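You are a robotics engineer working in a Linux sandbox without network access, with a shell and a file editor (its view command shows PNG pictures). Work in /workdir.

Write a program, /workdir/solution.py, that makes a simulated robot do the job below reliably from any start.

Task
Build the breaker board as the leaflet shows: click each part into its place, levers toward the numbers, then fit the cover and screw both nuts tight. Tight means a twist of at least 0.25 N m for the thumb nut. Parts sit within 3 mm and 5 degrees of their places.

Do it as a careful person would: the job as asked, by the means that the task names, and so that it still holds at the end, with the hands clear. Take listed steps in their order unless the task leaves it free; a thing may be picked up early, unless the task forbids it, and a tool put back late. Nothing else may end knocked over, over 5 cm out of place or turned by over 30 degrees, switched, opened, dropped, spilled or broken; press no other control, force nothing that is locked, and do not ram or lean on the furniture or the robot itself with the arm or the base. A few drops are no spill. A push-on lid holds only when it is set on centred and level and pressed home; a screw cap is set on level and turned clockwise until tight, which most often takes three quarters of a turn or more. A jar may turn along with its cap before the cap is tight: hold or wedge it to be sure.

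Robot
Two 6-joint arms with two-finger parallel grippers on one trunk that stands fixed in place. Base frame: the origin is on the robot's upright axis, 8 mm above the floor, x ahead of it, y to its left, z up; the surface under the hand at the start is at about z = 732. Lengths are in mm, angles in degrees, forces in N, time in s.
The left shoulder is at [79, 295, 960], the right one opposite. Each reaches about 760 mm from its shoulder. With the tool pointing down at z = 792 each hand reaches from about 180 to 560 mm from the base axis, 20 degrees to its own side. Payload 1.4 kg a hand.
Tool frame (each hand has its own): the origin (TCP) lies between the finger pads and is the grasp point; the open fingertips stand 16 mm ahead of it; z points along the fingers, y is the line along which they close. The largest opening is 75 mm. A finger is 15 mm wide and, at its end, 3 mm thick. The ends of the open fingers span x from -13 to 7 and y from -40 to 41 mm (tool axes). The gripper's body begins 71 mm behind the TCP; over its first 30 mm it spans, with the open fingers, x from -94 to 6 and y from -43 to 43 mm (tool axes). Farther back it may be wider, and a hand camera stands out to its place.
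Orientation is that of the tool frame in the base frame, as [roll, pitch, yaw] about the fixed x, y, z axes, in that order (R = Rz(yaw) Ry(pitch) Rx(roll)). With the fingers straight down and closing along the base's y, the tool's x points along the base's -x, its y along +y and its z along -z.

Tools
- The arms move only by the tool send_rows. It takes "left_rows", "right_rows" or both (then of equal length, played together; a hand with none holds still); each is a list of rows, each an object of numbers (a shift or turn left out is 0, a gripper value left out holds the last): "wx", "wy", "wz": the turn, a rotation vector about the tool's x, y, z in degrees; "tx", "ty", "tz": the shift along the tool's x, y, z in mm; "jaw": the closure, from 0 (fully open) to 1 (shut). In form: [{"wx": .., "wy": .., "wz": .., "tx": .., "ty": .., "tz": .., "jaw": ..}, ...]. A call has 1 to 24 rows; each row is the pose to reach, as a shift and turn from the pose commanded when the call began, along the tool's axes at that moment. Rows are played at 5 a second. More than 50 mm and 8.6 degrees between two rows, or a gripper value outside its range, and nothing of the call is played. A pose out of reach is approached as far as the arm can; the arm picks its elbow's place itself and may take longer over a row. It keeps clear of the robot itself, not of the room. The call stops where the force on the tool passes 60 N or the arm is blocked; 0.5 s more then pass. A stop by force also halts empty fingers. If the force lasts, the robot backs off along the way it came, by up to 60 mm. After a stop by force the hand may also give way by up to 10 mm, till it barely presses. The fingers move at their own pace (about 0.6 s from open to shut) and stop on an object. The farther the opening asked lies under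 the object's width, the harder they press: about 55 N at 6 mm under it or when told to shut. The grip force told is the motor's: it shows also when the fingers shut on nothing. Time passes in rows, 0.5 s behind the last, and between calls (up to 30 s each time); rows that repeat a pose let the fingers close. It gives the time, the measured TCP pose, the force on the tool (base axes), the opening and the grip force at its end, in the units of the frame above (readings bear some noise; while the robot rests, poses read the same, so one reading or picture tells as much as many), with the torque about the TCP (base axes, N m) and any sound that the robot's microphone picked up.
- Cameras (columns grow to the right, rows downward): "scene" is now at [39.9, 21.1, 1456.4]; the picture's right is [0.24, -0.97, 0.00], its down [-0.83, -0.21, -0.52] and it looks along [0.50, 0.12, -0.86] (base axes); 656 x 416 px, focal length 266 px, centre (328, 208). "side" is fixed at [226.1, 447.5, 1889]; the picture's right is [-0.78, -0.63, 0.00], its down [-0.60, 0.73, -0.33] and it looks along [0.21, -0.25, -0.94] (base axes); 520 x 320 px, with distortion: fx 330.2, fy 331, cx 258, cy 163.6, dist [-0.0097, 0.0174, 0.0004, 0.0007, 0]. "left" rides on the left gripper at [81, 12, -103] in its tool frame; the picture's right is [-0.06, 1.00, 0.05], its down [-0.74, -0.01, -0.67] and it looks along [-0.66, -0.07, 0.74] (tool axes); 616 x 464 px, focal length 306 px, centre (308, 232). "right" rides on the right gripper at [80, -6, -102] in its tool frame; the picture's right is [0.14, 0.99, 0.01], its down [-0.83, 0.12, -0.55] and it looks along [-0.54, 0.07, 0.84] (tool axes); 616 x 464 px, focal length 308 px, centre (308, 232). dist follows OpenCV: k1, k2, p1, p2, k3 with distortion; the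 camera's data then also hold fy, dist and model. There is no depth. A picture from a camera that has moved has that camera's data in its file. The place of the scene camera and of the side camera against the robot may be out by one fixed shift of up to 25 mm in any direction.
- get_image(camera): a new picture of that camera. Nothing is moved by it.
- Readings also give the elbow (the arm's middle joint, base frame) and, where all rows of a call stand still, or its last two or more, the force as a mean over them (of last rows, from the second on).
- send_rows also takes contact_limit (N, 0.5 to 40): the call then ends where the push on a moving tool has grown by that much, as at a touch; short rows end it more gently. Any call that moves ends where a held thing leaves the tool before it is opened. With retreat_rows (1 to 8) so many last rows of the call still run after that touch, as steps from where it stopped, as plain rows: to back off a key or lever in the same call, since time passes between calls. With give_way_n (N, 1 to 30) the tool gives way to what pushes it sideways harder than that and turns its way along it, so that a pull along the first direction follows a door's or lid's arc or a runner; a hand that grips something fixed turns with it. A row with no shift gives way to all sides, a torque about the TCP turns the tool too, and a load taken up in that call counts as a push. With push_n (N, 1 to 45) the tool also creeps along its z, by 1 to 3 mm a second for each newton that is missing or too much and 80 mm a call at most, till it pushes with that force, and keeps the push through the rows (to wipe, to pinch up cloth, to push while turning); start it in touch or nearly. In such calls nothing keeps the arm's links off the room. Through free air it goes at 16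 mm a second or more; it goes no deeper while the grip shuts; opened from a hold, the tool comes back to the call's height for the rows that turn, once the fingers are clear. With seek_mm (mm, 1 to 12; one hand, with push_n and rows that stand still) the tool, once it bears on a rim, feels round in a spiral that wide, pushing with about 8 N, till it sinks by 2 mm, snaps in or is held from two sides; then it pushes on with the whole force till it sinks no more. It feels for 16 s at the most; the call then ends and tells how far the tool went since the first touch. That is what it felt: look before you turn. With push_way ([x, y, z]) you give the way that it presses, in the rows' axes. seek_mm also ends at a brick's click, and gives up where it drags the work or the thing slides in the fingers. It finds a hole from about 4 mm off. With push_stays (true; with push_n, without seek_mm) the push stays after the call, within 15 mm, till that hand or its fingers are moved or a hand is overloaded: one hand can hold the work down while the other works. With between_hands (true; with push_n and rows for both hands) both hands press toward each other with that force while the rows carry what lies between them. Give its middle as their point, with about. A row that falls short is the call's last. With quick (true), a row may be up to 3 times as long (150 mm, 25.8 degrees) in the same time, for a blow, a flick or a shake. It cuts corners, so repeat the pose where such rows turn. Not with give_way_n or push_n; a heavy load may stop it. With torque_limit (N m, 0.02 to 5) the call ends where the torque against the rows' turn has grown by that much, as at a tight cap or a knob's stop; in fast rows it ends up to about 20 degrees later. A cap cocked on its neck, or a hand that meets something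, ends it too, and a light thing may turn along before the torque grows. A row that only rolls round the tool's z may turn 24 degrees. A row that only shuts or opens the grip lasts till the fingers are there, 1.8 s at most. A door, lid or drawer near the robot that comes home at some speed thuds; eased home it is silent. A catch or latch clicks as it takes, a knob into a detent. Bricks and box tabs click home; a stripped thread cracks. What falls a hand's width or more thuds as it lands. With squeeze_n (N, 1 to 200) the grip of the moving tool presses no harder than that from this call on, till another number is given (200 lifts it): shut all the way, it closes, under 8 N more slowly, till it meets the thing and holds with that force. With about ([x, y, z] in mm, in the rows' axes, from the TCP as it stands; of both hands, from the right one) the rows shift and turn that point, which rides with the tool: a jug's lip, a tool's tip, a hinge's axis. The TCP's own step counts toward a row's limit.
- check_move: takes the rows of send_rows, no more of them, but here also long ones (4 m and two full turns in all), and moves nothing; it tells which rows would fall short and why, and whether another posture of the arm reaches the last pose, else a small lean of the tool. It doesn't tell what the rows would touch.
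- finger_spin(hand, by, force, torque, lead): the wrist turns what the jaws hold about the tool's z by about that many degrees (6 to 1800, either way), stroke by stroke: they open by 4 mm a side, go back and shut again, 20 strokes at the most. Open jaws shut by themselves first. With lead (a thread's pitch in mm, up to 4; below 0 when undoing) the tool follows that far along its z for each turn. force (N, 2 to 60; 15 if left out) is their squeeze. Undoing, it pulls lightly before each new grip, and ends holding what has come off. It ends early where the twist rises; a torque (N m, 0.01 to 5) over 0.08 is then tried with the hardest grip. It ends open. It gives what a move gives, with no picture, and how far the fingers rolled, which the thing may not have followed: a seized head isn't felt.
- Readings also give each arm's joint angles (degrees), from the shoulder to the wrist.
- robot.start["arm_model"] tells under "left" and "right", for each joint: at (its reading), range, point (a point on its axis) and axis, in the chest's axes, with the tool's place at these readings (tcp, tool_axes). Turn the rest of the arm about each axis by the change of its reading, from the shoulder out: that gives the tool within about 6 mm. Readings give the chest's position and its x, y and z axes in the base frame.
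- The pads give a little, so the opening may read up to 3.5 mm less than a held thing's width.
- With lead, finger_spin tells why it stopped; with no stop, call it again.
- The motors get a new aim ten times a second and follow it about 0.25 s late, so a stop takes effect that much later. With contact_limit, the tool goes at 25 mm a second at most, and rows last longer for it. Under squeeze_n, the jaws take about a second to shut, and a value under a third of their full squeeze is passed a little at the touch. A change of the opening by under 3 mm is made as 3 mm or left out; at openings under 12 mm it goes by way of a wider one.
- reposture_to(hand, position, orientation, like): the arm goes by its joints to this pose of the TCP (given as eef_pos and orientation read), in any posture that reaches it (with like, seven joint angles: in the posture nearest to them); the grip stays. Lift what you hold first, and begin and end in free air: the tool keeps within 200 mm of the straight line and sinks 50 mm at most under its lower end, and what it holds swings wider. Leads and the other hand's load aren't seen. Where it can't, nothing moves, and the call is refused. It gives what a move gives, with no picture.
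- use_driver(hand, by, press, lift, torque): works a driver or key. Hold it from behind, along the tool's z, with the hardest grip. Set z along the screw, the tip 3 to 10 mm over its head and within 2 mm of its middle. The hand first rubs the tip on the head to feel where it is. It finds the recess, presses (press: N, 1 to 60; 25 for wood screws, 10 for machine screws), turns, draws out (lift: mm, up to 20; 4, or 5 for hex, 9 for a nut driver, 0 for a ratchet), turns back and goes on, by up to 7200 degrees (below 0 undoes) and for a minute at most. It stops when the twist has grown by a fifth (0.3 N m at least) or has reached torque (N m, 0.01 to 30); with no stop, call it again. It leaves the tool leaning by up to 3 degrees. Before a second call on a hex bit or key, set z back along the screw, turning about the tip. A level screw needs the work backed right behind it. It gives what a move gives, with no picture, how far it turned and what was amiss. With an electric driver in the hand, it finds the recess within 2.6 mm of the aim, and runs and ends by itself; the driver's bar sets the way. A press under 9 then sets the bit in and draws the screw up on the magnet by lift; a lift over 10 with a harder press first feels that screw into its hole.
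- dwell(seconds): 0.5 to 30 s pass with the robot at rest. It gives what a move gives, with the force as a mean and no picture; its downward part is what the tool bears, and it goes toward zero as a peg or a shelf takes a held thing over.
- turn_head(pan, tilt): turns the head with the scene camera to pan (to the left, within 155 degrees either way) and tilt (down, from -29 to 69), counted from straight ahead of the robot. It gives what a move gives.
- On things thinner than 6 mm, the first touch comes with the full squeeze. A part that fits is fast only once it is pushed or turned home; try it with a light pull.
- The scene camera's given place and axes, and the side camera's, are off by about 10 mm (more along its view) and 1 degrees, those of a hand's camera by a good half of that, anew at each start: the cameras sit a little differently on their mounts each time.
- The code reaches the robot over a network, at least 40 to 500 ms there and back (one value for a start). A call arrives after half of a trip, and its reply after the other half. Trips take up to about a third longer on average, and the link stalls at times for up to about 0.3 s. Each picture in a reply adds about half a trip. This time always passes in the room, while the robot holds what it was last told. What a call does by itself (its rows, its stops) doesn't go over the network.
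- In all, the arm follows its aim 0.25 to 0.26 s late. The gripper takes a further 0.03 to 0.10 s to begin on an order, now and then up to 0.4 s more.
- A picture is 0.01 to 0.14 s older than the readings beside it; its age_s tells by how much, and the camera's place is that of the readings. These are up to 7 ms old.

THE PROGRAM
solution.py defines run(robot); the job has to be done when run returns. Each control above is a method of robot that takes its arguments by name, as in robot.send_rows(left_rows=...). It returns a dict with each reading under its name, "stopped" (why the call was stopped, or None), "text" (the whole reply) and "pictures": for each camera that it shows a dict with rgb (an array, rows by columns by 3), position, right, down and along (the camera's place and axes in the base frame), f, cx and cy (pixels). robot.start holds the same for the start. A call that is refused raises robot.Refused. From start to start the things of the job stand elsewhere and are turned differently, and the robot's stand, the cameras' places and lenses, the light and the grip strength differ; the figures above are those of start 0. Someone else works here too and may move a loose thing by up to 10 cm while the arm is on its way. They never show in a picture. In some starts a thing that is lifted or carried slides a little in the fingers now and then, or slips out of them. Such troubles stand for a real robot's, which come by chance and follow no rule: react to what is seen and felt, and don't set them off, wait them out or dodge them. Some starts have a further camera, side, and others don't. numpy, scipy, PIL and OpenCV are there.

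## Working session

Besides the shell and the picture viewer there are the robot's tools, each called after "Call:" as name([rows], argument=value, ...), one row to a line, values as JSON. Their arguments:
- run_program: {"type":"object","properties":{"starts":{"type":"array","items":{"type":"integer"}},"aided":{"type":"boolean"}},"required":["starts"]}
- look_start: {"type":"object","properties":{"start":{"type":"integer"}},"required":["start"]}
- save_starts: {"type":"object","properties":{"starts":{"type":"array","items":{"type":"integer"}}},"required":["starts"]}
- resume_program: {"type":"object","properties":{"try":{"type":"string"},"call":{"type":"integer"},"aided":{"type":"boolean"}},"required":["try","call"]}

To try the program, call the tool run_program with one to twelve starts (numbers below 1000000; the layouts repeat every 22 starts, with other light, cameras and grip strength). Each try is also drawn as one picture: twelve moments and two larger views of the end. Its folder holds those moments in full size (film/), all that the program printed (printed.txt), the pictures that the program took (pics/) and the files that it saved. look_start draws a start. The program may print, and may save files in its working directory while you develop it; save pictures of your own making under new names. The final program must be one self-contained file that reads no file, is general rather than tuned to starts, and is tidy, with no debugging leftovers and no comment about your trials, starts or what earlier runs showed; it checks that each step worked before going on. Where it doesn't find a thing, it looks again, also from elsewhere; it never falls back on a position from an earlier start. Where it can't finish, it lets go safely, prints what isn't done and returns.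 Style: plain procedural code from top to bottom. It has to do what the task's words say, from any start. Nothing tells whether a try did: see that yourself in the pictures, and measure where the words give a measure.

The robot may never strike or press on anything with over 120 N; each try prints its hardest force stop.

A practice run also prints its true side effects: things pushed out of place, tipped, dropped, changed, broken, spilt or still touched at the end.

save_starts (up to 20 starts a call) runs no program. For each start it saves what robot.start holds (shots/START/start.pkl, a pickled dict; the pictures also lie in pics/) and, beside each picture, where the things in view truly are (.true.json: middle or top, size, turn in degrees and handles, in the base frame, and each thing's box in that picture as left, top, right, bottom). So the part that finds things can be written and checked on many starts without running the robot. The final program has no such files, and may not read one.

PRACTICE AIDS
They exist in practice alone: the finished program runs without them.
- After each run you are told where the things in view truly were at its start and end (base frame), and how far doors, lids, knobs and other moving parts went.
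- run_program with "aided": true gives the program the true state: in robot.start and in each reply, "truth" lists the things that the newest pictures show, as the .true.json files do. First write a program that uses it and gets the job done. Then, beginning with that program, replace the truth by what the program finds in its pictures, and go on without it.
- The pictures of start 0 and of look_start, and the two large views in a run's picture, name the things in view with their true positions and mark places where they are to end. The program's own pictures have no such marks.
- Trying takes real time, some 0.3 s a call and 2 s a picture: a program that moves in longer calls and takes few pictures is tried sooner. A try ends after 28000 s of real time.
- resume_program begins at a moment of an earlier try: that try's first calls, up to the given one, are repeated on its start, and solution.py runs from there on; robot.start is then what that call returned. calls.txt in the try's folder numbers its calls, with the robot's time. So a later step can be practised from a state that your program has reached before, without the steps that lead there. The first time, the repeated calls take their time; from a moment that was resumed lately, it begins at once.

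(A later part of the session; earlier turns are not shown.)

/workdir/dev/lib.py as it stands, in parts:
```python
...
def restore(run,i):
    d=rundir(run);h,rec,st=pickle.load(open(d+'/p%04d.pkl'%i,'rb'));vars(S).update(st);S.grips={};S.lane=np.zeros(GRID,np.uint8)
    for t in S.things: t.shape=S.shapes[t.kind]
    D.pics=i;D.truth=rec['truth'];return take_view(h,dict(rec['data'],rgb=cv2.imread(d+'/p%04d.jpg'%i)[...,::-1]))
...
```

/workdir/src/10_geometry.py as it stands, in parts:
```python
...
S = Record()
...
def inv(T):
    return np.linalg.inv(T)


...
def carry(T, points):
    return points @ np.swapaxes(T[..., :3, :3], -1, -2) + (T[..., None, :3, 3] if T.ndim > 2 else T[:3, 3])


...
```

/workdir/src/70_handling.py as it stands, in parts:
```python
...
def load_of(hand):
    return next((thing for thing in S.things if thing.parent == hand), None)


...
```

```bash
cd /workdir && sed -n '520,560p' runs/041_start202272/log.txt | grep -v 'settle\|stepped' | cut -c1-200; echo ...; grep -n "press \|SEATED\|HOME" runs/041_start202272/log.txt | cut -c1-160 | head -90
```

```text
[493 884/950]   ABOVE [0. 0.] [ 1.52  1.65 11.15  0.5   0.44  0.01] [0.28 0.32]
[496 888/955]     fit 128 earth bar OK m0.80 n47 s0.4 [ 0.1  0.2 -0.   0.2 -0.2 -0.3]
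[496 888/955]     fit 128 plate OK m0.90 n293 s1.3 [-0.7 -1.   0.  -0.1  0.1  0. ]
[496 888/955]   DOWN earth bar left 0 [ 0.4  -0.1   1.11  0.09  0.31 -0.18]
[498 892/960]   press 15 [-6.3  5.1  9.3] False
[499 894/962]   press 24 [-3.9  3.4 19.4] False
[500 896/965]   press 32 [-3.9  2.9 26.3] False
[501 898/968]   press 39 [-2.4  1.9 33.2] True
[502 900/970]   SEATED earth bar left [ 1.36 -0.54  0.35 -0.33  0.41 -0.28] True [-0.38 -0.   -0.93  2.34 -0.03 25.93]
[506 906/978]     fit 129 plate OK m0.92 n383 s2.1 [ 2.1 -0.1  0.7  0.  -0.2 -0.2]
[506 906/978]   BOARD ['ear 0.46/121']
[506 906/978] CHECKPOINT ('main switch', -100)
[506 906/979] PLAN maiw>r45:33 q[ 11  60 -20   7  16 -17] at[ 670 -113] to[587   6]
[510 920/988]     fit 130 plug breaker None
[510 920/988]     fit 130 stove breaker OK m0.93 n34 s0.3 [-0.4  0.3 -0.9  0.1  0.1 -0. ]
[510 920/988]     fit 130 main switch OK m0.99 n159 s0.5 [-0.2 -0.6  0.4  0.2 -0.   0.1]
[512 923/990]     fit 131 plug breaker OK m0.87 n72 s1.5 [-0.2 -0.4 -0.  -0.5  0.1 -0.1]
[512 923/990]     fit 131 main switch OK m0.83 n158 s1.2 [-0.1 -0.4 -0.5  0.1  0.  -0.1]
[514 926/992]     fit 132 main switch OK m0.83 n100 s5.2 [ 0.2  1.1 -1.4 -0.2  0.1 -0.3]
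[520 936/999]   round main switch [-15.     1.79  -5.84  -0.36  -1.14  -0.38]
[521 937/1001]   pinch main switch 42.236188072423936 41.2
[523 940/1004]     fit 133 main switch OK m0.87 n73 s4.3 [ 1.4  4.5 -0.1  0.4 -0.3  0. ]
[523 940/1004]   held [11.89 -0.26  7.12  0.16  1.04 -0.42]
[525 943/1007]     fit 134 main switch OK m0.91 n74 s1.0 [-0.6  0.9  0.2  0.1  0.1  0.5]
[527 946/1010]     fit 135 plate None
[527 946/1010]     fit 135 plug breaker None
[527 946/1010]     fit 135 cover OK m0.88 n108 s0.8 [ 1.5 -0.5  2.4 -0.2  0.1 -0. ]
[527 946/1010]     fit 135 main switch OK m0.89 n74 s3.0 [-0.2  1.2  0.4  0.4  0.   0.5]
...
196:[210 416/478]   press 15 [-5.  -4.8 13.1] False
197:[211 418/481]   press 24 [-8.7 -7.4 19.6] True
198:[212 420/484]   SEATED neutral bar right [-1.56 -0.32  0.86 -0.42  0.12  0.16] True [  0.49   0.    -0.87 -10.52  -0.06  24.51]
264:[269 520/595]   press 15 [-6.1  6.3 11.5] False
265:[270 522/598]   press 24 [-5.   3.8 20.5] False
266:[271 524/602]   press 32 [-0.3  1.8 27.8] False
267:[272 526/605]   press 39 [ 1.  -1.1 32.3] False
268:[273 528/608]   press 46 [ 2.6 -2.5 39.5] False
321:[322 608/693]   press 15 [-7.6  4.8 10.7] False
322:[323 610/696]   press 24 [-6.2  3.7 20.7] False
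323:[324 612/699]   press 32 [-2.8  1.  24.4] False
324:[325 614/702]   press 39 [-2.3  1.5 34. ] False
325:[326 616/705]   press 46 [ 0.1 -0.8 41.1] False
393:[382 705/789]   press 15 [-7.6  7.   8.5] False
394:[383 707/791]   press 24 [-4.5  2.7 18.8] False
395:[384 709/793]   press 32 [-4.1  2.3 26.5] False
396:[385 711/796]   press 39 [-5.1  3.5 30.6] False
397:[386 713/798]   press 46 [ 0.5  0.3 38.3] False
398:[387 715/801]   press 52 [-2.1  0.3 45.3] False
450:[435 795/871]   press 15 [-1.8  1.5 11.3] False
451:[436 797/873]   press 24 [-1.8  0.1 19.2] False
452:[437 799/876]   press 32 [-5.5  3.4 25.2] False
453:[438 801/878]   press 39 [-2.6  0.1 33.6] False
454:[439 803/880]   press 46 [-1.  -0.8 39.4] False
527:[498 892/960]   press 15 [-6.3  5.1  9.3] False
528:[499 894/962]   press 24 [-3.9  3.4 19.4] False
529:[500 896/965]   press 32 [-3.9  2.9 26.3] False
530:[501 898/968]   press 39 [-2.4  1.9 33.2] True
531:[502 900/970]   SEATED earth bar left [ 1.36 -0.54  0.35 -0.33  0.41 -0.28] True [-0.38 -0.   -0.93  2.34 -0.03 25.93]
640:[594 1056/1102]   SEATED main switch left [-0.5   0.41  1.25  0.42  0.68  0.05] True [ 0.   -0.01 -1.    0.9   0.18 62.62]
749:[680 1200/1221]   press 15 [-7.4  3.8  8. ] True
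750:[681 1202/1223]   SEATED earth leakage unit left [-0.01  0.33  1.2  -0.08  0.28 -0.15] True [ 0.26  0.01 -0.97 -2.41  0.03 63.39]
833:[747 1314/1324]   SEATED surge arrester left [-0.73  1.09  0.77  0.36  0.42  0.24] True [ 0.24 -0.01 -0.97  2.57  0.3  66.48]
906:[809 1421/1419]   press 15 [-8.9  4.5 11.6] True
907:[810 1422/1421]   SEATED stove breaker left [-0.03  0.23  2.53 -0.2   0.34 -0.07] True [ 0.24  0.   -0.97  0.23  0.09 63.09]
951:[845 1481/1476]   press 15 [-1.6 -1.2 11.6] False
952:[846 1483/1478]   press 24 [-6.  -4.8 20. ] True
953:[847 1485/1480]   SEATED geyser breaker right [-1.94  0.96  1.66  0.04  0.3   0.23] True [-0.38 -0.01 -0.93  9.    0.23 64.04]
1005:[885 1551/1540]   press 15 [-4.2  3.4  9.5] False
1006:[886 1553/1543]   press 24 [-6.   2.4 19. ] True
1007:[887 1555/1545]   SEATED plug breaker left [0.35 0.89 1.65 0.04 0.22 0.17] True [ 0.26  0.01 -0.96  3.39 -0.02 63.85]
1098:[955 1663/1648]   press 15 [-1.5 -2.6 11.6] False
1099:[956 1665/1651]   press 24 [-4.8 -2.2 18.4] True
1100:[957 1666/1653]   SEATED plug breaker right [-0.71  2.08  2.07  0.07  0.53  0.02] True [-0.38 -0.02 -0.92  9.44  0.38 64.56]
1139:[987 1712/1700]   press 15 [-4.9 -2.5 10.8] False
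1140:[988 1714/1703]   press 24 [-5.9 -2.3 19.4] True
1141:[989 1716/1705]   SEATED light breaker right [-0.94  1.18  2.24  0.06  0.31  0.13] True [-0.38 -0.01 -0.93  8.74  0.25 64.66]
1211:[1048 1813/1811]   press 15 [-1.9  3.2 10. ] False
1212:[1049 1815/1814]   press 24 [-3.4  3.7 17.1] True
1213:[1050 1817/1817]   SEATED light breaker left [-0.24  0.84  2.29  0.32  0.34 -0.05] True [ 0.37 -0.   -0.93  1.04  0.15 64.42]
1288:[1110 1924/1919]   press 15 [ 0.1  0.8 11.9] False
1289:[1111 1926/1923]   press 24 [-4.2  4.3 18.9] True
1290:[1112 1928/1927]   SEATED blanking module left [ 0.68  0.27  1.38 -0.01  0.09  0.19] True [-0.51  0.01 -0.86  2.1  -0.21 62.13]
1520:[1191 2061/2069]   press 12 [-2.   1.1  1.6] False
1535:[1193 2063/2073]   SEATED cover left [-1.16  0.38 -0.9   0.15 -0.01 -0.06] False [ 0.39  0.01 -0.92 -2.7  35.56 66.76]
```

```bash
cd /workdir && sed -n '200,470p' runs/041_start202272/log.txt | grep "PLAN\|held\|ABOVE\|round" | cut -c1-200; cat dev/lib.py | head -60; cat src/78_survey.py | sed -n '95,176p'
```

```text
[216 426/489] PLAN earb!r15:14 q[-13  56 -13  52  14  69] at[ 490 -297] toFalse
[227 449/507]   round earth bar [-0.29  0.2  -2.52  0.34  0.15  0.29]
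[230 454/513]   held [ 1.34  0.32  1.82  0.42 -0.6  -0.61]
[255 497/563]   held [-0.99 -0.3  -0.27 -1.67 -0.79  0.26]
[264 512/582]   ABOVE [0. 0.] [ 1.39  1.8  10.61  0.79  0.39  0.18] [0.26 0.34]
[293 563/646] PLAN earb!l22:6 q[-11  38  15  14   1  -4] at[483 215] toFalse
[304 579/657]   round earth bar [ 0.2   1.12  0.23 -0.07  1.15 -0.06]
[307 582/662]   held [-1.58 -0.2  -0.72 -0.45 -0.67  0.13]
[317 600/683]   ABOVE [0. 0.] [ 1.81  1.67 10.49  0.69  0.19  0.07] [0.28 0.32]
[346 651/739] PLAN earb!l23:7 q[-11  35  20  12   4 -10] at[471 219] toFalse
[358 668/750]   round earth bar [-0.06  0.23  0.25  0.12  0.89  0.17]
[361 672/755]   held [-1.21 -0.32 -0.79 -0.59 -0.5   0.26]
[377 697/780]   ABOVE [0. 0.] [ 1.98  2.04 12.06  0.58 -0.15 -0.  ] [0.28 0.33]
[407 750/833] PLAN earb!l23:8 q[-12  39  12  15   1  -3] at[484 205] toFalse
[418 766/842]   round earth bar [-0.45  0.08  0.45  0.32  0.26 -0.01]
[421 770/846]   held [-0.9   0.27  0.11 -0.37  1.11 -0.67]
[430 786/862]   ABOVE [0. 0.] [ 2.05  2.33 11.49  0.65 -0.53  0.1 ] [0.28 0.32]
[459 835/910] PLAN earb!l23:9 q[-10  37  16  15  -9  22] at[473 209] toFalse
import glob,pickle,sys,os
os.environ['OMP_NUM_THREADS']=os.environ['OPENBLAS_NUM_THREADS']='1'
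for f in sorted(glob.glob('/workdir/src/*.py'))+['/workdir/dev/hooks.py']: exec(compile(open(f).read(),f,'exec'))
def log(*a): print(*a)
def stream(fn):
    with open(fn,'rb') as f:
        while True:
            try: yield pickle.load(f)
            except Exception: return
def rundir(r): return sorted(glob.glob('/workdir/runs/%s*'%r))[0] if '_' not in r or 'start' not in r else '/workdir/runs/'+r
def read_pose(r,h): return pose(r[h+'_eef_pos'],Rotation.from_euler('xyz',r[h+'_orientation'],degrees=True).as_matrix())
S.shapes=make_shapes()
def restore(run,i):
    d=rundir(run);h,rec,st=pickle.load(open(d+'/p%04d.pkl'%i,'rb'));vars(S).update(st);S.grips={};S.lane=np.zeros(GRID,np.uint8)
    for t in S.things: t.shape=S.shapes[t.kind]
    D.pics=i;D.truth=rec['truth'];return take_view(h,dict(rec['data'],rgb=cv2.imread(d+'/p%04d.jpg'%i)[...,::-1]))
FITS=[]
def note_fit(view,thing,fit,found):
    if fit is None: print('  fit',D.pics,thing.kind,None);return
    print('  fit',D.pics,thing.kind,'OK' if found else 'no','m%.2f n%d s%.1f'%(fit.match,fit.count,fit.strain),np.round(twist(inv(seen_from(view,thing)[0])@fit.T),1));FITS.append(fit)
def overlay(v,fits,k=2,crop=None):
    im=cv2.resize(cv2.convertScaleAbs(v.rgb[...,::-1],alpha=min(1.8,110/v.table[2])),None,fx=k,fy=k,interpolation=cv2.INTER_CUBIC)
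    for f in fits:
        for p,w in zip(f.edges.pixel,f.weight): cv2.circle(im,tuple(np.int32(((p+.5)*k-.5)*16)),int(7*k),(0,255,0) if w>.15 else (0,0,255),-1,16,4)
    return im if crop is None else im[int(crop[1]*k):int(crop[3]*k),int(crop[0]*k):int(crop[2]*k)]
def pale_patch(views):
    """The points of the largest patch of the table behind the plate that looks pale from all sides, though no part is there."""
    rows, columns = np.indices(GRID)
    points = np.stack([columns * CELL, (rows - GRID[0] / 2) * CELL, np.full(GRID, table_z())], -1)
    seen, pale = np.zeros((2, *GRID))
    for view in views:
        clear = view.free.copy()
        for thing, T in things_in_sight(view):
            for hull in thing.shape.hulls:
                fill(clear, project(view, carry(T, hull * S.scale)), 0)
        pixels = project(view, carry(inv(camera_of(view)), points))
        seen += sample(clear, pixels)
        pale += sample(clear * likeness(view, PAINTS.index('grey')), pixels)
    away = points - middle_of(S.plate)
    pale *= (pale > 0.7 * seen + 0.5) & (away[..., 0] > 0) & (size(away) < 560)
    labels = cv2.connectedComponents(cv2.morphologyEx(np.uint8(pale > 0), cv2.MORPH_OPEN, disc(5)))[1]
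    return points[labels == 1 + np.bincount(labels.ravel(), pale.ravel(), 2)[1:].argmax()]


def find_leaflet(views):
    """Finds the front edge of the leaflet's stand, which the hands and their loads are to keep off."""
    patch, turns = pale_patch(views), rot(2, np.arange(-40, 41))
    if len(patch):
        x, y, _ = carry(inv(turns), patch).transpose(2, 0, 1)
        fronts = np.percentile(x, 0.5, axis=1)
        best = np.argmax((x < fronts[:, None] + 30).sum(1))
        ends = np.percentile(y[best, x[best] < fronts[best] + 50], (0.5, 99.5))
        S.leaflet = Record(T=turns[best] @ shift(fronts[best], ends.mean(), table_z()), half=np.ptp(ends) / 2)


def find_all(near=()):
    """Looks for the things whose places aren't known: near these places first, then all over the table."""
    views = []
    for place in near:
        for distance, aside in ((370, 0), (320, 45), (320, -45)):
            if lost_things():
                views.append(view_of(HANDS[int(place[1] < 0)], place[:2], distance, aside))
                review(views[-1])
                search(views[-1:], 1.12)
    search(views, 1.12, leaning=True)
    search(views)
    for aside, places in ROUNDS:
        if lost_things():
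            views += survey(aside, places)
            search(views, 1.1)
    for least, leaning in ((1.0, False), (1.0, True), (0.9, False)):
        search(views, least, leaning)
    log('FOUND', [t.kind for t in lost_things()])  #DEV
    if lost_things():
        raise Setback("can't find the " + ', the '.join(thing.kind for thing in lost_things()))
    if S.ground is None:
        learn_ground()
        find_leaflet(views)
    return True


def free_hands():
    """Takes the empty hands off everything, then sets down what a hand still holds, if only by a thinner part."""
    for hand, arm in S.arms.items():
        thing = load_of(hand)
        if thing and arm.gap > 1.5:
            thing.width = arm.gap
        elif thing:
            leave(thing, pose_of(thing), 50, 90)
            S.doubted.append(thing)
        if not load_of(hand):
            let_go(hand, arm.gap)
            if load_of(OTHER[hand]) and size(tool_of('left')[:3, 3] - tool_of('right')[:3, 3]) < 120:
                glide(hand, tool_of(hand) @ shift(0, 0, -50), 10)
        glide(hand, raised(hand, tool_of(hand)))
        realign(hand)
    for hand in HANDS:
        if load_of(hand):
            put_down(hand, spot_for(hand, load_of(hand)))


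def recover():
    free_hands()
    near = [middle_of(thing) for thing in S.doubted if thing in known_things()]
    while S.doubted:
        S.doubted.pop().parent = None
    find_all(near)
```

```bash
cd /workdir && for r in runs/03[1-8]_start* runs/041_start*; do [ -f $r/log.txt ] && awk -v r=$r '/  press /{last=$4; F=$0; sub(/.*press [0-9]+ /,"",F)} /SEATED (earth bar|neutral bar)/{s=$0; sub(/.*SEATED /,"",s); sub(/\[[^]]*\]/,"",s); print substr(r,6), last, F, s; last=""; F=""}' $r/log.txt; done | cut -c1-150
```

```text
031_start103 39 [-1.  -0.5 29.8] True neutral bar left  True [ 0.15  0.01 -0.99 -5.29  0.08 27.57]
031_start103 46 [-0.3 -0.6 37.1] True earth bar left  True [-0.23 -0.01 -0.97 -3.31 -0.37 25.58]
031_start73 39 [ 0.7  0.2 31.8] True neutral bar left  True [-0.11 -0.01 -0.99 -5.97 -0.23 25.12]
031_start73 39 [-1.4  0.  31.3] True earth bar right  True [-0.25  0.   -0.97 -3.35 -0.15 25.13]
031_start75   neutral bar left  True [ 0.    0.01 -1.    8.1  -0.7  28.52]
031_start75 15 [-5.1 -4.5 10.4] True earth bar right  True [-0.02 -0.01 -1.   -7.23  0.02 27.26]
031_start76   neutral bar left  True [  0.5   -0.01  -0.86 -11.29   0.3   25.86]
031_start76   earth bar left  True [-0.01  0.   -1.   -7.77  0.15 27.45]
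032_start78 15 [-1.9 -3.9 13. ] True neutral bar right  True [  0.49   0.01  -0.87 -14.19   0.05  26.32]
032_start78   earth bar right  True [ 0.23 -0.01 -0.97  3.9   0.16 26.65]
032_start80   neutral bar left  True [ 0.24  0.   -0.97  4.52 -0.25 25.45]
032_start80   earth bar left  True [  0.51  -0.01  -0.86 -12.01   0.35  24.18]
032_start83   neutral bar right  True [-0.39  0.01 -0.92  3.45  0.17 26.11]
032_start83 15 [-6.4  6.1  8.3] True earth bar left  True [-0.13 -0.   -0.99 -5.18  0.01 24.18]
032_start84 15 [-4.7  3.5 11.7] True neutral bar left  True [ 0.    0.01 -1.    7.33 -0.09 26.95]
032_start84 24 [-1.3  2.4 18.7] True earth bar left  True [-0.55  0.01 -0.84 11.52 -0.05 28.41]
032_start85   neutral bar left  True [ 0.01 -0.02 -1.   -6.06  0.07 27.16]
032_start85   earth bar right  True [ 0.25 -0.02 -0.97  4.45 -0.09 28.5 ]
032_start87 15 [-4.3  3.5 10.1] True neutral bar left  True [-0.13 -0.   -0.99 -6.95 -0.26 25.13]
032_start87 24 [-0.7 -0.4 20. ] True earth bar right  True [-0.5  -0.01 -0.87 12.05  0.3  24.58]
033_start67 39 [-5.2 -5.3 32.9] True neutral bar right  True [  0.5   -0.    -0.87 -12.21   0.21  23.83]
033_start67 46 [-4.1  2.7 38.1] True earth bar left  True [  0.5   -0.01  -0.87 -11.03   0.06  24.22]
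033_start68 39 [-1.4 -0.6 30.9] True neutral bar left  True [ 0.25 -0.01 -0.97 -9.21  0.14 26.96]
033_start68 15 [-5.7 -4.4  9.7] True earth bar right  True [ 0.01 -0.   -1.   -6.85  0.13 25.88]
033_start69 24 [-3.9  4.5 19.4] True neutral bar left  True [ 0.01 -0.   -1.    6.51  0.07 25.76]
033_start69   earth bar right  True [ 0.28 -0.01 -0.96 -7.73  0.36 27.79]
033_start70 32 [-4.5 -4.2 26.5] True neutral bar right  True [  0.51   0.02  -0.86 -11.55  -0.03  25.36]
033_start70 24 [-0.6  1.5 19.1] True earth bar left  True [  0.5   -0.01  -0.87 -10.53   0.05  23.73]
033_start71   neutral bar right  True [-0.5  -0.03 -0.86 12.26  0.01 25.53]
033_start71 15 [-3.6  5.6 10. ] True earth bar left  True [-0.12 -0.   -0.99 -6.5  -0.09 25.2 ]
033_start72 15 [-2.2  1.5 10.5] True neutral bar left  True [  0.4    0.01  -0.92 -11.09  -0.18  26.17]
033_start72 39 [-3.1  2.6 34. ] True earth bar left  True [-0.5  -0.   -0.87 11.59 -0.06 24.45]
034_start102 24 [-2.2  1.9 18.3] True neutral bar left  True [-0.25 -0.   -0.97 -2.63  0.27 25.77]
034_start102 15 [-3.6  2.6 11.7] True earth bar left  True [  0.51  -0.01  -0.86 -11.29   0.18  24.31]
034_start74 15 [-6.8 -3.5 11.5] True neutral bar right  True [-0.5   0.   -0.86 12.06  0.18 25.32]
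034_start74 15 [-6.9  4.6 11.5] True earth bar left  True [  0.5   -0.01  -0.87 -10.84  -0.01  24.06]
034_start77 15 [-3.6  0.4 13.1] True neutral bar left  True [-0.39 -0.01 -0.92  8.93  0.4  24.92]
034_start77 24 [-4.7  5.3 19.8] True earth bar left  True [-0.5  -0.02 -0.86  9.01 -0.01 23.63]
034_start79   neutral bar right  True [  0.5    0.01  -0.86 -11.34  -0.18  24.08]
034_start79   earth bar right  True [-0.38 -0.01 -0.92 10.16  0.23 23.95]
034_start82 24 [ 1.5  1.9 16.2] True neutral bar right  True [  0.51  -0.01  -0.86 -10.87   0.12  26.64]
034_start82 24 [-4.4 -4.7 20.1] True earth bar right  True [-0.25  0.   -0.97 -4.71 -0.02 24.54]
034_start86 39 [ 0.1  0.  31.3] True neutral bar right  True [ 0.36  0.   -0.93 -2.74 -0.06 25.34]
034_start86 39 [-0.8  0.5 28.7] True earth bar right  True [-0.5   0.   -0.87 12.77 -0.62 28.09]
037_start123456   neutral bar left  True [-0.11 -0.01 -0.99 -6.08 -0.11 25.27]
037_start123456 15 [-3.5  4.4  6.5] True earth bar left  True [  0.5    0.02  -0.87 -10.31  -0.13  23.47]
037_start2718 24 [-0.7 -2.2 20.4] True neutral bar right  True [  0.48   0.01  -0.88 -12.9    0.32  25.04]
037_start2718 32 [-4.3 -2.5 24.6] True earth bar right  True [  0.34   0.    -0.94 -10.24  -0.02  26.49]
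037_start31415   neutral bar right  True [ 0.52  0.01 -0.85 -9.16  0.92 25.29]
037_start31415 15 [-4.3 -3.3 10. ] True earth bar right  True [ 0.39 -0.01 -0.92  4.21  0.03 24.99]
037_start64000 32 [-4.2  0.9 24.6] True neutral bar left  True [ 0.26 -0.   -0.97 -8.85 -0.03 26.35]
037_start64000 32 [ 2.3  1.4 25.9] True earth bar right  True [ 0.02  0.   -1.   -7.44  0.12 26.98]
037_start777001 15 [-1.7  0.9 10.1] True neutral bar left  True [ 0.13  0.01 -0.99 -7.64 -0.14 26.48]
037_start777001   earth bar left  True [-0.14  0.   -0.99 -7.05  0.04 24.48]
037_start999983   neutral bar right  True [-0.26  0.01 -0.97 -3.13  0.05 25.89]
037_start999983   earth bar left  True [  0.51  -0.02  -0.86 -12.26   0.26  24.64]
038_start123478   neutral bar left  True [-0.11 -0.01 -0.99 -3.75 -0.06 25.3 ]
038_start123478   earth bar left  True [-0.51  0.   -0.86 11.4  -0.25 24.96]
038_start4242 15 [-1.5  1.2  9.7] True neutral bar left  True [-0.02  0.   -1.   -8.76 -0.05 28.23]
038_start4242   earth bar left  True [  0.5    0.01  -0.86 -11.28  -0.04  26.23]
038_start500007 39 [ 4.   3.8 30.4] True neutral bar right  True [  0.5    0.01  -0.86 -12.08  -0.4   24.17]
038_start500007 39 [-5.6 -1.4 28.7] True earth bar right  True [ 0.51 -0.   -0.86 -9.62  0.19 25.09]
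038_start55555   neutral bar right  True [-0.5  -0.01 -0.87 13.21  0.44 25.4 ]
038_start55555 15 [-4.6  4.9 10.7] True earth bar left  True [ 0.14  0.01 -0.99  5.88 -0.13 24.86]
038_start880011 15 [-0.1  1.5 10.3] True neutral bar left  True [-0.38  0.03 -0.92  8.54  0.22 27.82]
038_start880011   earth bar left  True [  0.5   -0.01  -0.87 -10.78   0.17  25.85]
038_start90210 15 [-2.   2.2 11.1] True neutral bar left  True [  0.47  -0.01  -0.88 -11.63   0.21  24.62]
038_start90210 15 [-4.6  3.  10.6] True earth bar left  True [-0.   -0.01 -1.   -8.18  0.05 27.51]
041_start105921 15 [-5.  -3.3 11.8] True neutral bar right  True [  0.49   0.01  -0.87 -11.43  -0.25  24.78]
041_start105921 15 [-3.  -2.5 12.8] True earth bar right  True [  0.49   0.01  -0.87 -11.58  -0.14  24.18]
041_start202272 24 [-8.7 -7.4 19.6] True neutral bar right  True [  0.49   0.    -0.87 -10.52  -0.06  24.51]
041_start202272 39 [-2.4  1.9 33.2] True earth bar left  True [-0.38 -0.   -0.93  2.34 -0.03 25.93]
041_start405208   neutral bar right  True [  0.5    0.02  -0.87 -12.83   0.15  25.63]
041_start405208   earth bar right  True [-0.49 -0.01 -0.87 12.57  0.3  25.95]
041_start4754   neutral bar left  True [  0.37  -0.01  -0.93 -11.    -0.09  26.11]
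041_start4754   earth bar right  True [ 0.02  0.   -1.   -6.03  0.12 27.39]
041_start892433 24 [-2.3  1.2 19.2] True neutral bar left  True [-0.01 -0.01 -1.   -8.04 -0.   26.53]
041_start892433 24 [-3.   3.  22.3] True earth bar left  True [-0.5   0.01 -0.86 11.43  0.64 25.79]
041_start893118 15 [-4.4  3.1 12.1] True neutral bar left  True [-0.26  0.   -0.96 -4.25 -0.05 25.99]
041_start893118   earth bar left  True [  0.53   0.    -0.85 -11.34  -0.14  24.92]
```

```bash
cd /workdir && cat > /tmp/t1.py <<'E'
exec(open('/workdir/dev/lib.py').read())
np.set_printoptions(precision=2,suppress=True)
for i in (79,80,90,91,103,104,115,116,128):
    v=restore('041_start202272',i)
    t=load_of('left')
    G=inv(t.place.value)
    tips=carry(G,np.array([[7.,0,16],[-4,0,16],[-11,0,15.6]]))
    print(i,S.scale,G[:3,2],G[:3,3],tips[:,2], tips[:,0])
E
python3 /tmp/t1.py; grep -n "BAR\|def bar\|socket" src/2*.py | head -30; grep -n "def grips_of" -A48 src/60_planning.py
```

```text
79 0.9598112594681587 [-0.49  0.03 -0.87] [11.5  -0.35 23.56] [ 6.19 11.6  15.38] [ 9.74  0.16 -5.74]
80 0.9599270154885542 [-0.49  0.03 -0.87] [11.51 -0.33 23.58] [ 6.21 11.62 15.4 ] [ 9.76  0.17 -5.73]
90 0.9598019521785622 [-0.37  0.   -0.93] [ 4.03 -0.26 23.18] [ 5.72  9.79 12.74] [  4.62  -5.6  -11.96]
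91 0.9598010415450967 [-0.37  0.   -0.93] [ 4.06 -0.3  23.18] [ 5.72  9.8  12.76] [  4.64  -5.58 -11.94]
103 0.9598223059745035 [-0.37  0.01 -0.93] [10.21 -0.42 23.15] [ 5.7   9.75 12.7 ] [10.83  0.6  -5.76]
104 0.9598498549259474 [-0.37  0.01 -0.93] [10.22 -0.45 23.15] [ 5.7   9.75 12.7 ] [10.83  0.61 -5.75]
115 0.9598235808476452 [-0.4   0.01 -0.92] [-3.02  0.3  24.2 ] [ 6.74 11.17 14.36] [ -3.07 -13.13 -19.38]
116 0.9598813080815796 [-0.4   0.01 -0.92] [-3.27  0.24 24.35] [ 6.89 11.25 14.39] [ -3.19 -13.29 -19.55]
128 0.9597731371080568 [-0.38  0.   -0.93] [ 2.34  0.02 25.92] [ 8.46 12.62 15.64] [  2.77  -7.42 -13.75]
src/25_parts.py:4:NOSE_TOP, BAR_TOP, STUD_TOP, NUT_TOP = 64.3, 27.9, 70.4, 15.0
src/25_parts.py:9:BARS = {'neutral bar': 'blue', 'earth bar': 'green'}
src/25_parts.py:17:    y = 0 if kind == 'cover' else SOCKET_Y if kind in BARS else RAIL_Y
src/25_parts.py:18:    step = 30 if kind == 'nut' else 180 if kind in BARS or kind == 'blanking module' else 360
src/25_parts.py:67:    for kind, paint in BARS.items():
src/25_parts.py:68:        shapes[kind] = make_shape([(paint, -35, 35, -5.7, 5.7, 0, 19.8, 0), ('brass', -32.1, 32.1, -3.6, 3.6, 19.8, BAR_TOP, 0)]
75:def grips_of(thing):
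76-    """All grips on a kind of thing, as tool poses in its frame."""
77-    key = 'bar' if thing.kind in BARS else thing.kind
78-    if key not in S.grips:
79-        rows = [(pose(np.multiply(point, S.scale)) @ across @ rot(2, flip) @ rot(1, angle) @ shift(0, 0, -8),
80-                 width * S.scale, cost, use) for point, across, width, cost, use in grip_families(thing.kind)
81-                for flip in (0, 180) for angle in np.arange(0, 360, 7.5)]
82-        tools, widths, costs, uses = (np.array(column) for column in zip(*rows))
83-        middles, radii = gripper_balls('left', opening_for(widths))
84-        room = clearance(carry(tools, middles), radii, blocks_of(thing.shape, np.eye(4)))
85-        keep = room > 0.5
86-        S.grips[key] = Record(tools=tools[keep], widths=widths[keep], uses=uses[keep], costs=(costs + 3 * ramp(room, 4, 0))[keep])
87-    return S.grips[key]
88-
89-
90-def body_room(hand, tools):
91-    """How far the gripper stays from the robot's own stand and shoulder."""
92-    balls = np.array([(-10, 38, -15, 62), (-10, -38, -15, 62), (-58, 0, -68, 102), (94, 0, -122, 47.0)])
93-    middles = carry(tools, balls[:, :3])
94-    stand = size(np.maximum(np.abs(middles) - (127, 410, 833), 0))
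95-    shoulder = size((middles - SHOULDER[hand])[..., :2]) - 25
96-    return (np.minimum(stand, shoulder) - balls[:, 3]).min(-1)
97-
98-
99-def posture_cost(hand, tools):
100-    q, room = inverse(hand, tools), body_room(hand, tools)
101-    margin = np.minimum(q - WORK_LOW, WORK_HIGH - q)
102-    cost = ramp(margin, 18, 0) ** 2 @ [2, 2, 2, 1, 2, 1.5] + 6 * ramp(q[..., 2], 15, -50) ** 2 + 5 * ramp(room, 55, 22) ** 2
103-    wrist = tools[..., :3, 3] - tools[..., :3, :3] @ np.array(TOOL)
104-    clear = (size((wrist - SHOULDER[hand])[..., :2]) > 170) & (wrist[..., 0] > 150) & (room > 22)
105-    return np.where((margin.min(-1) > 0) & clear, cost, np.inf)
106-
107-
108-def reach_cost(hand, tools):
109-    """The cost of the postures at tool poses and above them."""
110-    return posture_cost(hand, tools) + 0.2 * posture_cost(hand, shift(0, 0, 90) @ tools)
111-
112-
113-def table_cost(hand, tools, widths):
114-    middles, radii = gripper_balls(hand, opening_for(widths))
115-    room = (middles * tools[:, None, 2, :3]).sum(2) + tools[:, 2, 3:] - radii - table_z()
116-    tips, rest = room[:, radii < 3].min(1), room[:, radii > 5].min(1)
117-    upright = (tips > -0.5) & (np.abs(tools[:, 2, 1]) < 0.6) & (tools[:, 2, 2] < -0.3)
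118-    return np.where(upright, 2 * ramp(tips, 2, -1) + 0.5 * tightness(rest) + 2 * (1 + tools[:, 2, 2]), np.inf)
119-
120-
121-def crowding_cost(hand, tools, widths, blocks):
122-    middles, radii = gripper_balls(hand, opening_for(widths))
123-    return tightness(clearance(carry(tools, middles), radii, blocks))
```

```bash
cd /workdir && sed -n 1,74p src/60_planning.py; sed -n 1,60p src/25_parts.py
```

```text
# ---------------------------------------------------------------- choosing grips and places

WORK_LOW, WORK_HIGH = np.array([-80, -35, -50, -78, -68, -110]), np.array([80, 100, 76, 80, 68, 110])
CARRY_HEIGHT, CELL, GRID = 108.0, 4.0, (450, 300)
LEAFLET_DEPTH, LEAFLET_SLOPE = 180.0, 0.47
REGRIP_COST = 7.0


def gripper_balls(hand, gaps):
    """Middles (one set for each opening) and radii of balls that fill a gripper, its wrist and its camera."""
    balls = []
    for z, back, thick in ((14.5, -8, 3), (9, -13, 4.2), (3, -18, 5.2), (-4, -24, 6.5), (-12, -31, 8.2),
                           (-21, -40, 12), (-32, -56, 16.5), (-46, -90, 21)):
        for x in np.linspace(back + thick / 2, 7 - thick / 2, 2 + int((7 - back - thick) / max(thick, 11))):
            balls += [(x, k * thick / 2, z, thick / 2, k) for k in (-1, 1)]
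    balls += [(x, y, -71, 21, 0) for x in (-78, -55, -33, -10) for y in (-29, 0, 29)]
    balls += [(-44, 0, -110, 34, 0), (-44, 0, -165, 52, 0)]
    balls.append((*carry(S.arms[hand].mount.value, np.array([0, 0, -11.0])), 21, 0))
    balls = np.array(balls)
    return balls[:, :3] + np.multiply.outer(np.asarray(gaps) / 2, balls[:, 4:] * [0, 1, 0]), balls[:, 3]


def blocks_of(shape, T):
    thick = (shape.high - shape.low).min(1) > 2
    return [(inv(T @ pose((low + high) / 2)), (high - low) / 2)
            for low, high in zip(shape.low[thick] * S.scale, shape.high[thick] * S.scale)]


def obstacles(*without):
    return [block for thing in known_things() if thing.parent not in HANDS and thing not in without
            for block in blocks_of(thing.shape, pose_of(thing))]


def clearance(middles, radii, blocks):
    """How far each set of balls stays from the blocks."""
    least = np.full(len(middles), 99.0)
    for back, half in blocks:
        near = size(carry(back, middles[:, 0])) < size(half) + 240
        out = np.abs(carry(back, middles[near])) - half
        least[near] = np.minimum(least[near], (size(np.maximum(out, 0)) - radii).min(1))
    return least


def tightness(room):
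    return np.where(room > 1, 16 * np.exp(-np.maximum(room, 0) / 4), np.inf)


def opening_for(width):
    return np.minimum(width + 20, 75)


def grip_families(kind):
    """Where a thing can be pinched: the point, the turn that lays y along the closing line, width, cost and use."""
    across_x, across_y, across_z = rot(2, 90), np.eye(4), rot(0, 90)
    if kind in MODULES:
        w = MODULES[kind][1]
        return ([((0, 0, 56), across_y, 45, 0, 'fit')]
                + [((k * w, 0, 58.5), across_y, 45, 0.5 + 2 * k ** 2, 'fit') for k in (0, 0.4, -0.4, 0.65, -0.65)]
                + [((0, y, z), across_x, 2 * w, cost, 'move')
                   for y, z, cost in ((0, 42, 0), (0, 56, 1), (-28, 35, 2), (28, 35, 2))]
                + [((x, y, 22), across_z, 44, 2, 'move') for x in (0.4 * w, -0.4 * w) for y in (-35, 35)])
    if kind in BARS:
        return ([((x, 0, 18), across_y, 11.4, abs(x) / 6, 'fit') for x in (0, -7, 7)]
                + [((x, y, 14), across_z, BAR_TOP, abs(x) / 25, 'pass') for x in (0, -23, 23) for y in (-4, 4)])
    if kind == 'nut':
        return [((0, 0, z), rot(2, angle), NUT_WIDTH, 0, 'fit') for angle in range(0, 180, 15) for z in (10, 11.5)]
    if kind == 'cover':
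        return ([((0, 36.8, 61.5), across_y, 12.7, 0, 'fit')]
                + [((x, 36.8, 61.5), across_y, 12.7, 0, 'move') for x in (-32, 32)]
                + [((x, RAIL_Y, 45), across_x, 29, 1, 'move') for x in (-135.5, 135.5)]
                + [((x, -55.3, 45), across_y, 39.4, 1 + abs(x) / 100, 'move') for x in (-85, -45, 0, 45, 85)])
    return [((x, RAIL_Y, 44), rot(2, angle), 11, 0, 'move') for x in (-STUD_X, STUD_X) for angle in range(0, 180, 15)]


# ---------------------------------------------------------------- the kit, at its usual size

RAIL_Y, PLATE_TOP, STUD_X, SOCKET_X, SOCKET_Y, COVER_TOP = -12.0, 7.8, 136.0, 60.0, 50.0, 49.7
NOSE_TOP, BAR_TOP, STUD_TOP, NUT_TOP = 64.3, 27.9, 70.4, 15.0
NUT_WIDTH, THREAD, PITCH = 23.4, 6.0, 0.9
MODULES = {'main switch': ('red', 18.7), 'earth leakage unit': ('yellow', 18.7), 'surge arrester': ('purple', 8.8),
           'stove breaker': ('orange', 8.8), 'geyser breaker': ('green', 8.8), 'plug breaker': ('blue', 8.8),
           'light breaker': ('white', 8.8), 'blanking module': ('black', 8.8)}
BARS = {'neutral bar': 'blue', 'earth bar': 'green'}
STEPS = (('neutral bar', -SOCKET_X), ('earth bar', SOCKET_X), ('main switch', -100), ('earth leakage unit', -60),
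         ('surge arrester', -30), ('stove breaker', -10), ('geyser breaker', 10), ('plug breaker', 30), ('plug breaker', 50),
         ('light breaker', 70), ('light breaker', 90), ('blanking module', 110), ('cover', 0), ('nut', -STUD_X), ('nut', STUD_X))


def seats_of(kind, only=None):
    """The poses on the plate that count as the place of a kind of part."""
    y = 0 if kind == 'cover' else SOCKET_Y if kind in BARS else RAIL_Y
    step = 30 if kind == 'nut' else 180 if kind in BARS or kind == 'blanking module' else 360
    return [pose(np.multiply((x, y, PLATE_TOP + COVER_TOP * (kind == 'nut')), S.scale)) @ rot(2, angle)
            for name, x in STEPS if name == kind and only in (None, x) for angle in range(0, 360, step)]


def plate_solids():
    top = PLATE_TOP - 0.2
    solids = [('slate', -150, 150, -75, 75, 2, top, 0), ('white', -120.2, 120.2, -65.6, -54.4, top, top + 0.1, 0),
              ('steel', -126.2, 126.2, RAIL_Y - 17.4, RAIL_Y + 17.4, top, 15.2, 1.6)]
    for k in (-1, 1):
        solids += [('black', x - 0.5, x + 0.5, RAIL_Y + 22 * k, RAIL_Y + 38 * k, top, 18.7, 0)
                   for x in (-120, -80, *range(-40, 121, 20))]
        solids += [('black', -140, 140, 67.9 * k, 71.2 * k, top, 9.5, 0), ('black', -140, 140, 67.8 * k, 68.4 * k, 9.5, 13.4, 0)]
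        solids += [('steel', k * STUD_X - r, k * STUD_X + r, RAIL_Y - r, RAIL_Y + r, low, high, ROUND)
                   for r, low, high in ((5.5, top, 54.6), (2.9, 54.6, STUD_TOP))]
        x, y = k * SOCKET_X, SOCKET_Y
        for j in (-1, 1):
            for out, low, high in ((0, top, 11.1), (2.25, 11.1, 13.4)):
                solids += [('black', x - 35.5 - out, x + 35.5 + out, y + j * (6.45 + out), y + j * 9.3, low, high, 0),
                           ('black', x + j * (35.5 + out), x + j * 38.3, y - 9.3, y + 9.3, low, high, 0)]
    return solids


def module_solids(paint, w):
    solids = [('grey', -w, w, -40, 40, 6.2, 44, 0), ('grey', -w, w, -40, -18, 0, 6.2, 0), ('grey', -w, w, 18, 40, 0, 6.2, 0),
              (paint, -w - 0.15, w + 0.15, -22.5, 22.5, 44, NOSE_TOP, 3.4)]
    if paint != 'black':
        solids += [('black' if paint == 'white' else paint, 3.3 - w, w - 3.3, -13.8, -8.1, NOSE_TOP, 73, 1),
                   ('black', 2 - w, w - 2, -15, -3, NOSE_TOP, NOSE_TOP + 0.1, 0),
                   ('white', 0.5 - w, w - 0.5, 6.8, 15.3, NOSE_TOP, NOSE_TOP + 0.1, 0)]
    return solids


def cover_solids():
    top, under, near, far = COVER_TOP, COVER_TOP - 2.7, RAIL_Y - 23.6, RAIL_Y + 23.6
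    solids = [('white', -150, 150, far, 75, under, top, 0), ('white', -150, 150, -75, near, under, top, 0),
              ('white', -44, 44, 30.5, 43.2, top, 68, 1.5)]
    for k in (-1, 1):
        solids += [('white', 120.9 * k, 150 * k, near, far, under, top, 0), ('white', -150, 150, 72 * k, 75 * k, 0, under, 0),
                   ('white', 147 * k, 150 * k, -72, 72, 0, under, 0),
                   ('black', k * STUD_X - 3.7, k * STUD_X + 3.7, RAIL_Y - 3.7, RAIL_Y + 3.7, top, top + 0.1, ROUND)]
    for paint, first, last in (('red', 1, 2), ('yellow', 3, 4), ('purple', 5, 5), ('orange', 6, 6), ('green', 7, 7),
                               ('blue', 8, 8), ('blue', 9, 9), ('black', 12, 12)):
```

```bash
cd /workdir && sed -n 124,200p src/60_planning.py; sed -n 1,150p src/70_handling.py
```

```text
def grip_costs(thing, T, blocks, before=0.0):
    """For both hands, the cost of each grip on the thing at the pose T, added to a cost before."""
    grips = grips_of(thing)
    tools, costs = T @ grips.tools, np.zeros((2, len(grips.costs))) + grips.costs / 2 + before
    for hand, cost in zip(HANDS, costs):
        cost += reach_cost(hand, tools)
        live = np.isfinite(cost)
        cost[live] += table_cost(hand, tools[live], grips.widths[live])
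        live = np.isfinite(cost)
        cost[live] += crowding_cost(hand, tools[live], grips.widths[live], blocks)
    return costs


def resting_poses(kind):
    """The ways a thing can lie on the table, with its middle over the origin; upright comes first."""
    turns = [np.eye(4)]
    if kind in MODULES:
        turns += [rot(1, 90), rot(1, -90), rot(0, 90), rot(0, -90)] + [rot(1, 180)] * (kind == 'blanking module')
    if kind in BARS:
        turns += [rot(0, 90), rot(0, -90)]
    shape = S.shapes[kind]
    return [shift(0, 0, np.ptp(carry(T, shape.box)[:, 2]) * S.scale / 2) @ T @ pose(-shape.middle * S.scale) for T in turns]


def rest_of(thing, T):
    return max(resting_poses(thing.kind), key=lambda rest: rest[2, :3] @ T[2, :3])


def cells(points):
    return points[..., :2] / CELL + [0, GRID[0] / 2]


def disc(width):
    return cv2.getStructuringElement(cv2.MORPH_ELLIPSE, (width, width))


def outline(thing, T=None):
    return carry(pose_of(thing) if T is None else T, thing.shape.box * S.scale)


def room_map(*without, lane=1):
    """The distance from each cell of the table to the nearest thing, the leaflet or the lane that is kept free."""
    free = 1 - lane * S.lane
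    if S.leaflet:
        fill(free, cells(carry(S.leaflet.T, corners((0, -S.leaflet.half, 0), (LEAFLET_DEPTH, S.leaflet.half, 0)))), 0)
    for thing in known_things():
        if thing.parent not in HANDS and thing not in without:
            fill(free, cells(outline(thing)), 0)
    return cv2.distanceTransform(free, cv2.DIST_L2, 5) * CELL


def learn_ground():
    """The table is known to lie between the things that stand on it."""
    inside = np.zeros(GRID, np.uint8)
    fill(inside, cells(np.concatenate([outline(thing) for thing in known_things()])), 1)
    S.ground = CELL * (cv2.distanceTransform(inside, cv2.DIST_L2, 5) - cv2.distanceTransform(1 - inside, cv2.DIST_L2, 5))


def footprint(thing, rest):
    """Points in the thing's frame that cover the table under it in a resting pose."""
    half = outline(thing, rest).max(0)
    xs, ys = (np.linspace(-reach, reach, 2 + int(reach / 12)) for reach in half[:2])
    return carry(inv(rest), np.array([(x, y, 0) for x in xs for y in ys]))


def free_spots(thing):
    """For each resting pose: poses on free table, and their costs. Only a module that fell awkwardly is stood on an end."""
    room, rests, groups = room_map(thing), resting_poses(thing.kind), []
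    awkward = np.argmax([rest[2, :3] @ pose_of(thing)[2, :3] for rest in rests]) > 2
    rows, columns = np.nonzero((room > 20) & (S.ground > 4) & (np.arange(GRID[1]) * CELL < 620))
    for rest in rests[:5 if awkward else 3] if len(rows) else ():
        chosen = S.random.integers(0, len(rows), 6000)
        spots = rot(2, S.random.uniform(-180, 180, len(chosen)))
        spots[:, :3, 3] = np.c_[columns[chosen] * CELL, (rows[chosen] - GRID[0] / 2) * CELL, np.full(len(chosen), table_z())]
        under = cells(carry(spots @ rest, footprint(thing, rest)))
# ---------------------------------------------------------------- carrying things

def load_of(hand):
    return next((thing for thing in S.things if thing.parent == hand), None)


def raised(hand, T, height=CARRY_HEIGHT):
    """The tool pose T, lifted till the gripper and its load are this high over the table, and drawn back from the leaflet."""
    (middles, radii), load = gripper_balls(hand, 60.0), load_of(hand)
    if load:
        points = carry(load.place.value, np.r_[load.shape.box, load.shape.edges[:, :3]] * S.scale)
        middles, radii = np.r_[middles, points], np.r_[radii, np.zeros(len(points))]
    T = shift(0, 0, max(0, table_z() + height - (carry(T, middles)[:, 2] - radii).min())) @ T
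    if S.leaflet:
        x, y, z = carry(inv(S.leaflet.T) @ T, middles).T
        beside = np.maximum(np.abs(y) - radii - S.leaflet.half - 20, 0)
        T = pose(-S.leaflet.T[:3, 0] * max(0, (x + radii + 25 - LEAFLET_SLOPE * z - 2 * beside).max())) @ T
    return T


def go(hand, T, gap=None):
    """Goes up, over all things and down to the tool pose T."""
    start, end = raised(hand, tool_of(hand)), raised(hand, T)
    across = [raised(hand, true_tool(hand, q)) for q in swing(joints_for(hand, start), joints_for(hand, end))]
    path = line(hand, tool_of(hand), start, 22) + [joints_for(hand, step) for step in across] + line(hand, end, T, 18)
    play({hand: lead(hand, path)}, None if gap is None else {hand: gap})


def park(hand):
    frames = links(hand, S.arms[hand].q)
    if min(frames[k][1, 3] * SIDE[hand] for k in (3, 6)) < 310:
        go(hand, tool_down((290, 380 * SIDE[hand], table_z() + 230), 20 * SIDE[hand]))


def travel(hand, T, gap=None):
    park(OTHER[hand])
    go(hand, T, gap)


def sight(hand, thing, needed=True):
    """Makes sure that a loose thing is still where it was."""
    view = look(hand, [thing], 1)
    if not view.found and (needed or well_in_sight(view, thing)):
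        S.doubted.append(thing)
        raise Setback(f"the {thing.kind} isn't where it was")
    return view


def check_facing(view, thing):
    """Makes sure from close up which way round a module is."""
    worths = []
    for _ in range(2 * (thing.kind in MODULES)):
        fit = match_thing(view, thing)
        worths.append(fit.match + paint_score(view, thing, fit.T)[0] if fit else 0)
        thing.place.value = thing.place.value @ rot(2, 180)
    if worths and worths[1] > worths[0] + 0.15:
        leave(thing, pose_of(thing) @ rot(2, 180), 2, 2)
        raise Setback(f'the {thing.kind} is the other way round')


def reach_round(hand, thing, grip):
    """Lowers the open fingers on both sides of a thing."""
    grips = grips_of(thing)

    def over(height):
        return shift(0, 0, height) @ pose_of(thing) @ grips.tools[grip]

    alike = np.abs((grips.tools - grips.tools[grip]) * [1, 1, 1, 0.03]).max((1, 2)) < 0.2
    thing.tried = thing.tried + 3 * np.outer(np.array(HANDS) == hand, alike)
    go(hand, raised(hand, over(0)), opening_for(grips.widths[grip]))
    sight(hand, thing, needed=False)
    hover = outline(thing)[:, 2].max() - over(0)[2, 3] + 28
    glide(hand, over(hover))
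    check_facing(sight(hand, thing), thing)
    settle(hand, over(hover), 3, upward=6, turning=2.5, tries=3)
    glide(hand, over(8), 8)
    look(hand, [thing], 0)
    settle(hand, over(0), 1.5, upward=3, turning=1.5, drop=7, tries=4)
    bear_down(hand, tool_of(hand)[2, 3] - over(0)[2, 3], (0, 0, 8))
    relax(hand)
    log('  round', thing.kind, twist(inv(over(0)) @ tool_of(hand)))  #DEV


def pinch(hand, thing, grip):
    width = grips_of(thing).widths[grip]
    gap = set_jaws(hand, 0)
    log('  pinch', thing.kind, width, gap)  #DEV
    if not -5 < gap - width < 2.5:
        S.doubted.append(thing)
        raise Setback(f"the fingers didn't get the {thing.kind}")


def take(hand, thing, grip):
    """Shuts the fingers, which draws the thing square between them."""
    pinch(hand, thing, grip)
    tool = grips_of(thing).tools[grip]
    miss = twist(inv(tool_of(hand)) @ pose_of(thing) @ tool) * [1, 0, 1, 0, 1, 0]
    assign(thing, hand, nudge(miss) @ inv(tool), spread(tool, [1.5, 0.7, 1.5, 1.5, 2, 1.5]))
    thing.grip, thing.width, thing.fast = grip, grips_of(thing).widths[grip], False


def watch_load(hand, needed=False):
    """Sees how the load sits in the fingers now: as before, slid, or as before but poorly lit."""
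    load = load_of(hand)
    if S.arms[hand].gap < load.width - 6:
        raise Setback(f'the {load.kind} slipped')
    view = look(hand, landmarks=0)
    creep, slide = (spread(inv(load.place.value), doubts) for doubts in ([0.2, 0.1, 0.2, 0.2, 0.4, 0.2], [4, 0.5, 4, 1, 8, 1]))
    for doubt, least in ((creep, 0.43), (slide, 0.43), (-slide, 0.33)):
        add_doubt(load.place, doubt)
        if track(view, load, least):
            return view
    if needed:
        raise Setback(f"the {load.kind} can't be made out in the fingers")
    return view


def pick(hand, thing, grip):
    park(OTHER[hand])
    reach_round(hand, thing, grip)
    thing.origin = pose_of(thing)
    take(hand, thing, grip)
    glide(hand, raised(hand, tool_of(hand)), 18)
    watch_load(hand)
    log('  held', twist(thing.place.value @ grips_of(thing).tools[grip]))  #DEV


def laid(thing, T):
    """The pose on the table in which a thing comes to rest from the pose T."""
    rest = rest_of(thing, T)
    A = T @ inv(rest)
    return shift(*carry(T, thing.shape.middle * S.scale)[:2], 0) @ rot(2, bearing(A[:2, 0] + [A[1, 1], -A[0, 1]])) @ rest


def leave(thing, T, along, turning):
    T = laid(thing, T)
    assign(thing, 'table', T, level_doubt(thing, T, along, turning))


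def let_go(hand, width):
    relax(hand)
    set_jaws(hand, opening_for(width))


def withdraw(hand, thing, gap=None):
    """Lifts the hand off a thing and sees how it was left."""
    glide(hand, shift(0, 0, 45) @ tool_of(hand))
    found = gap is None and look(hand, [thing], 1).found
    glide(hand, raised(hand, tool_of(hand)), 25, gap)
    if not found:
```

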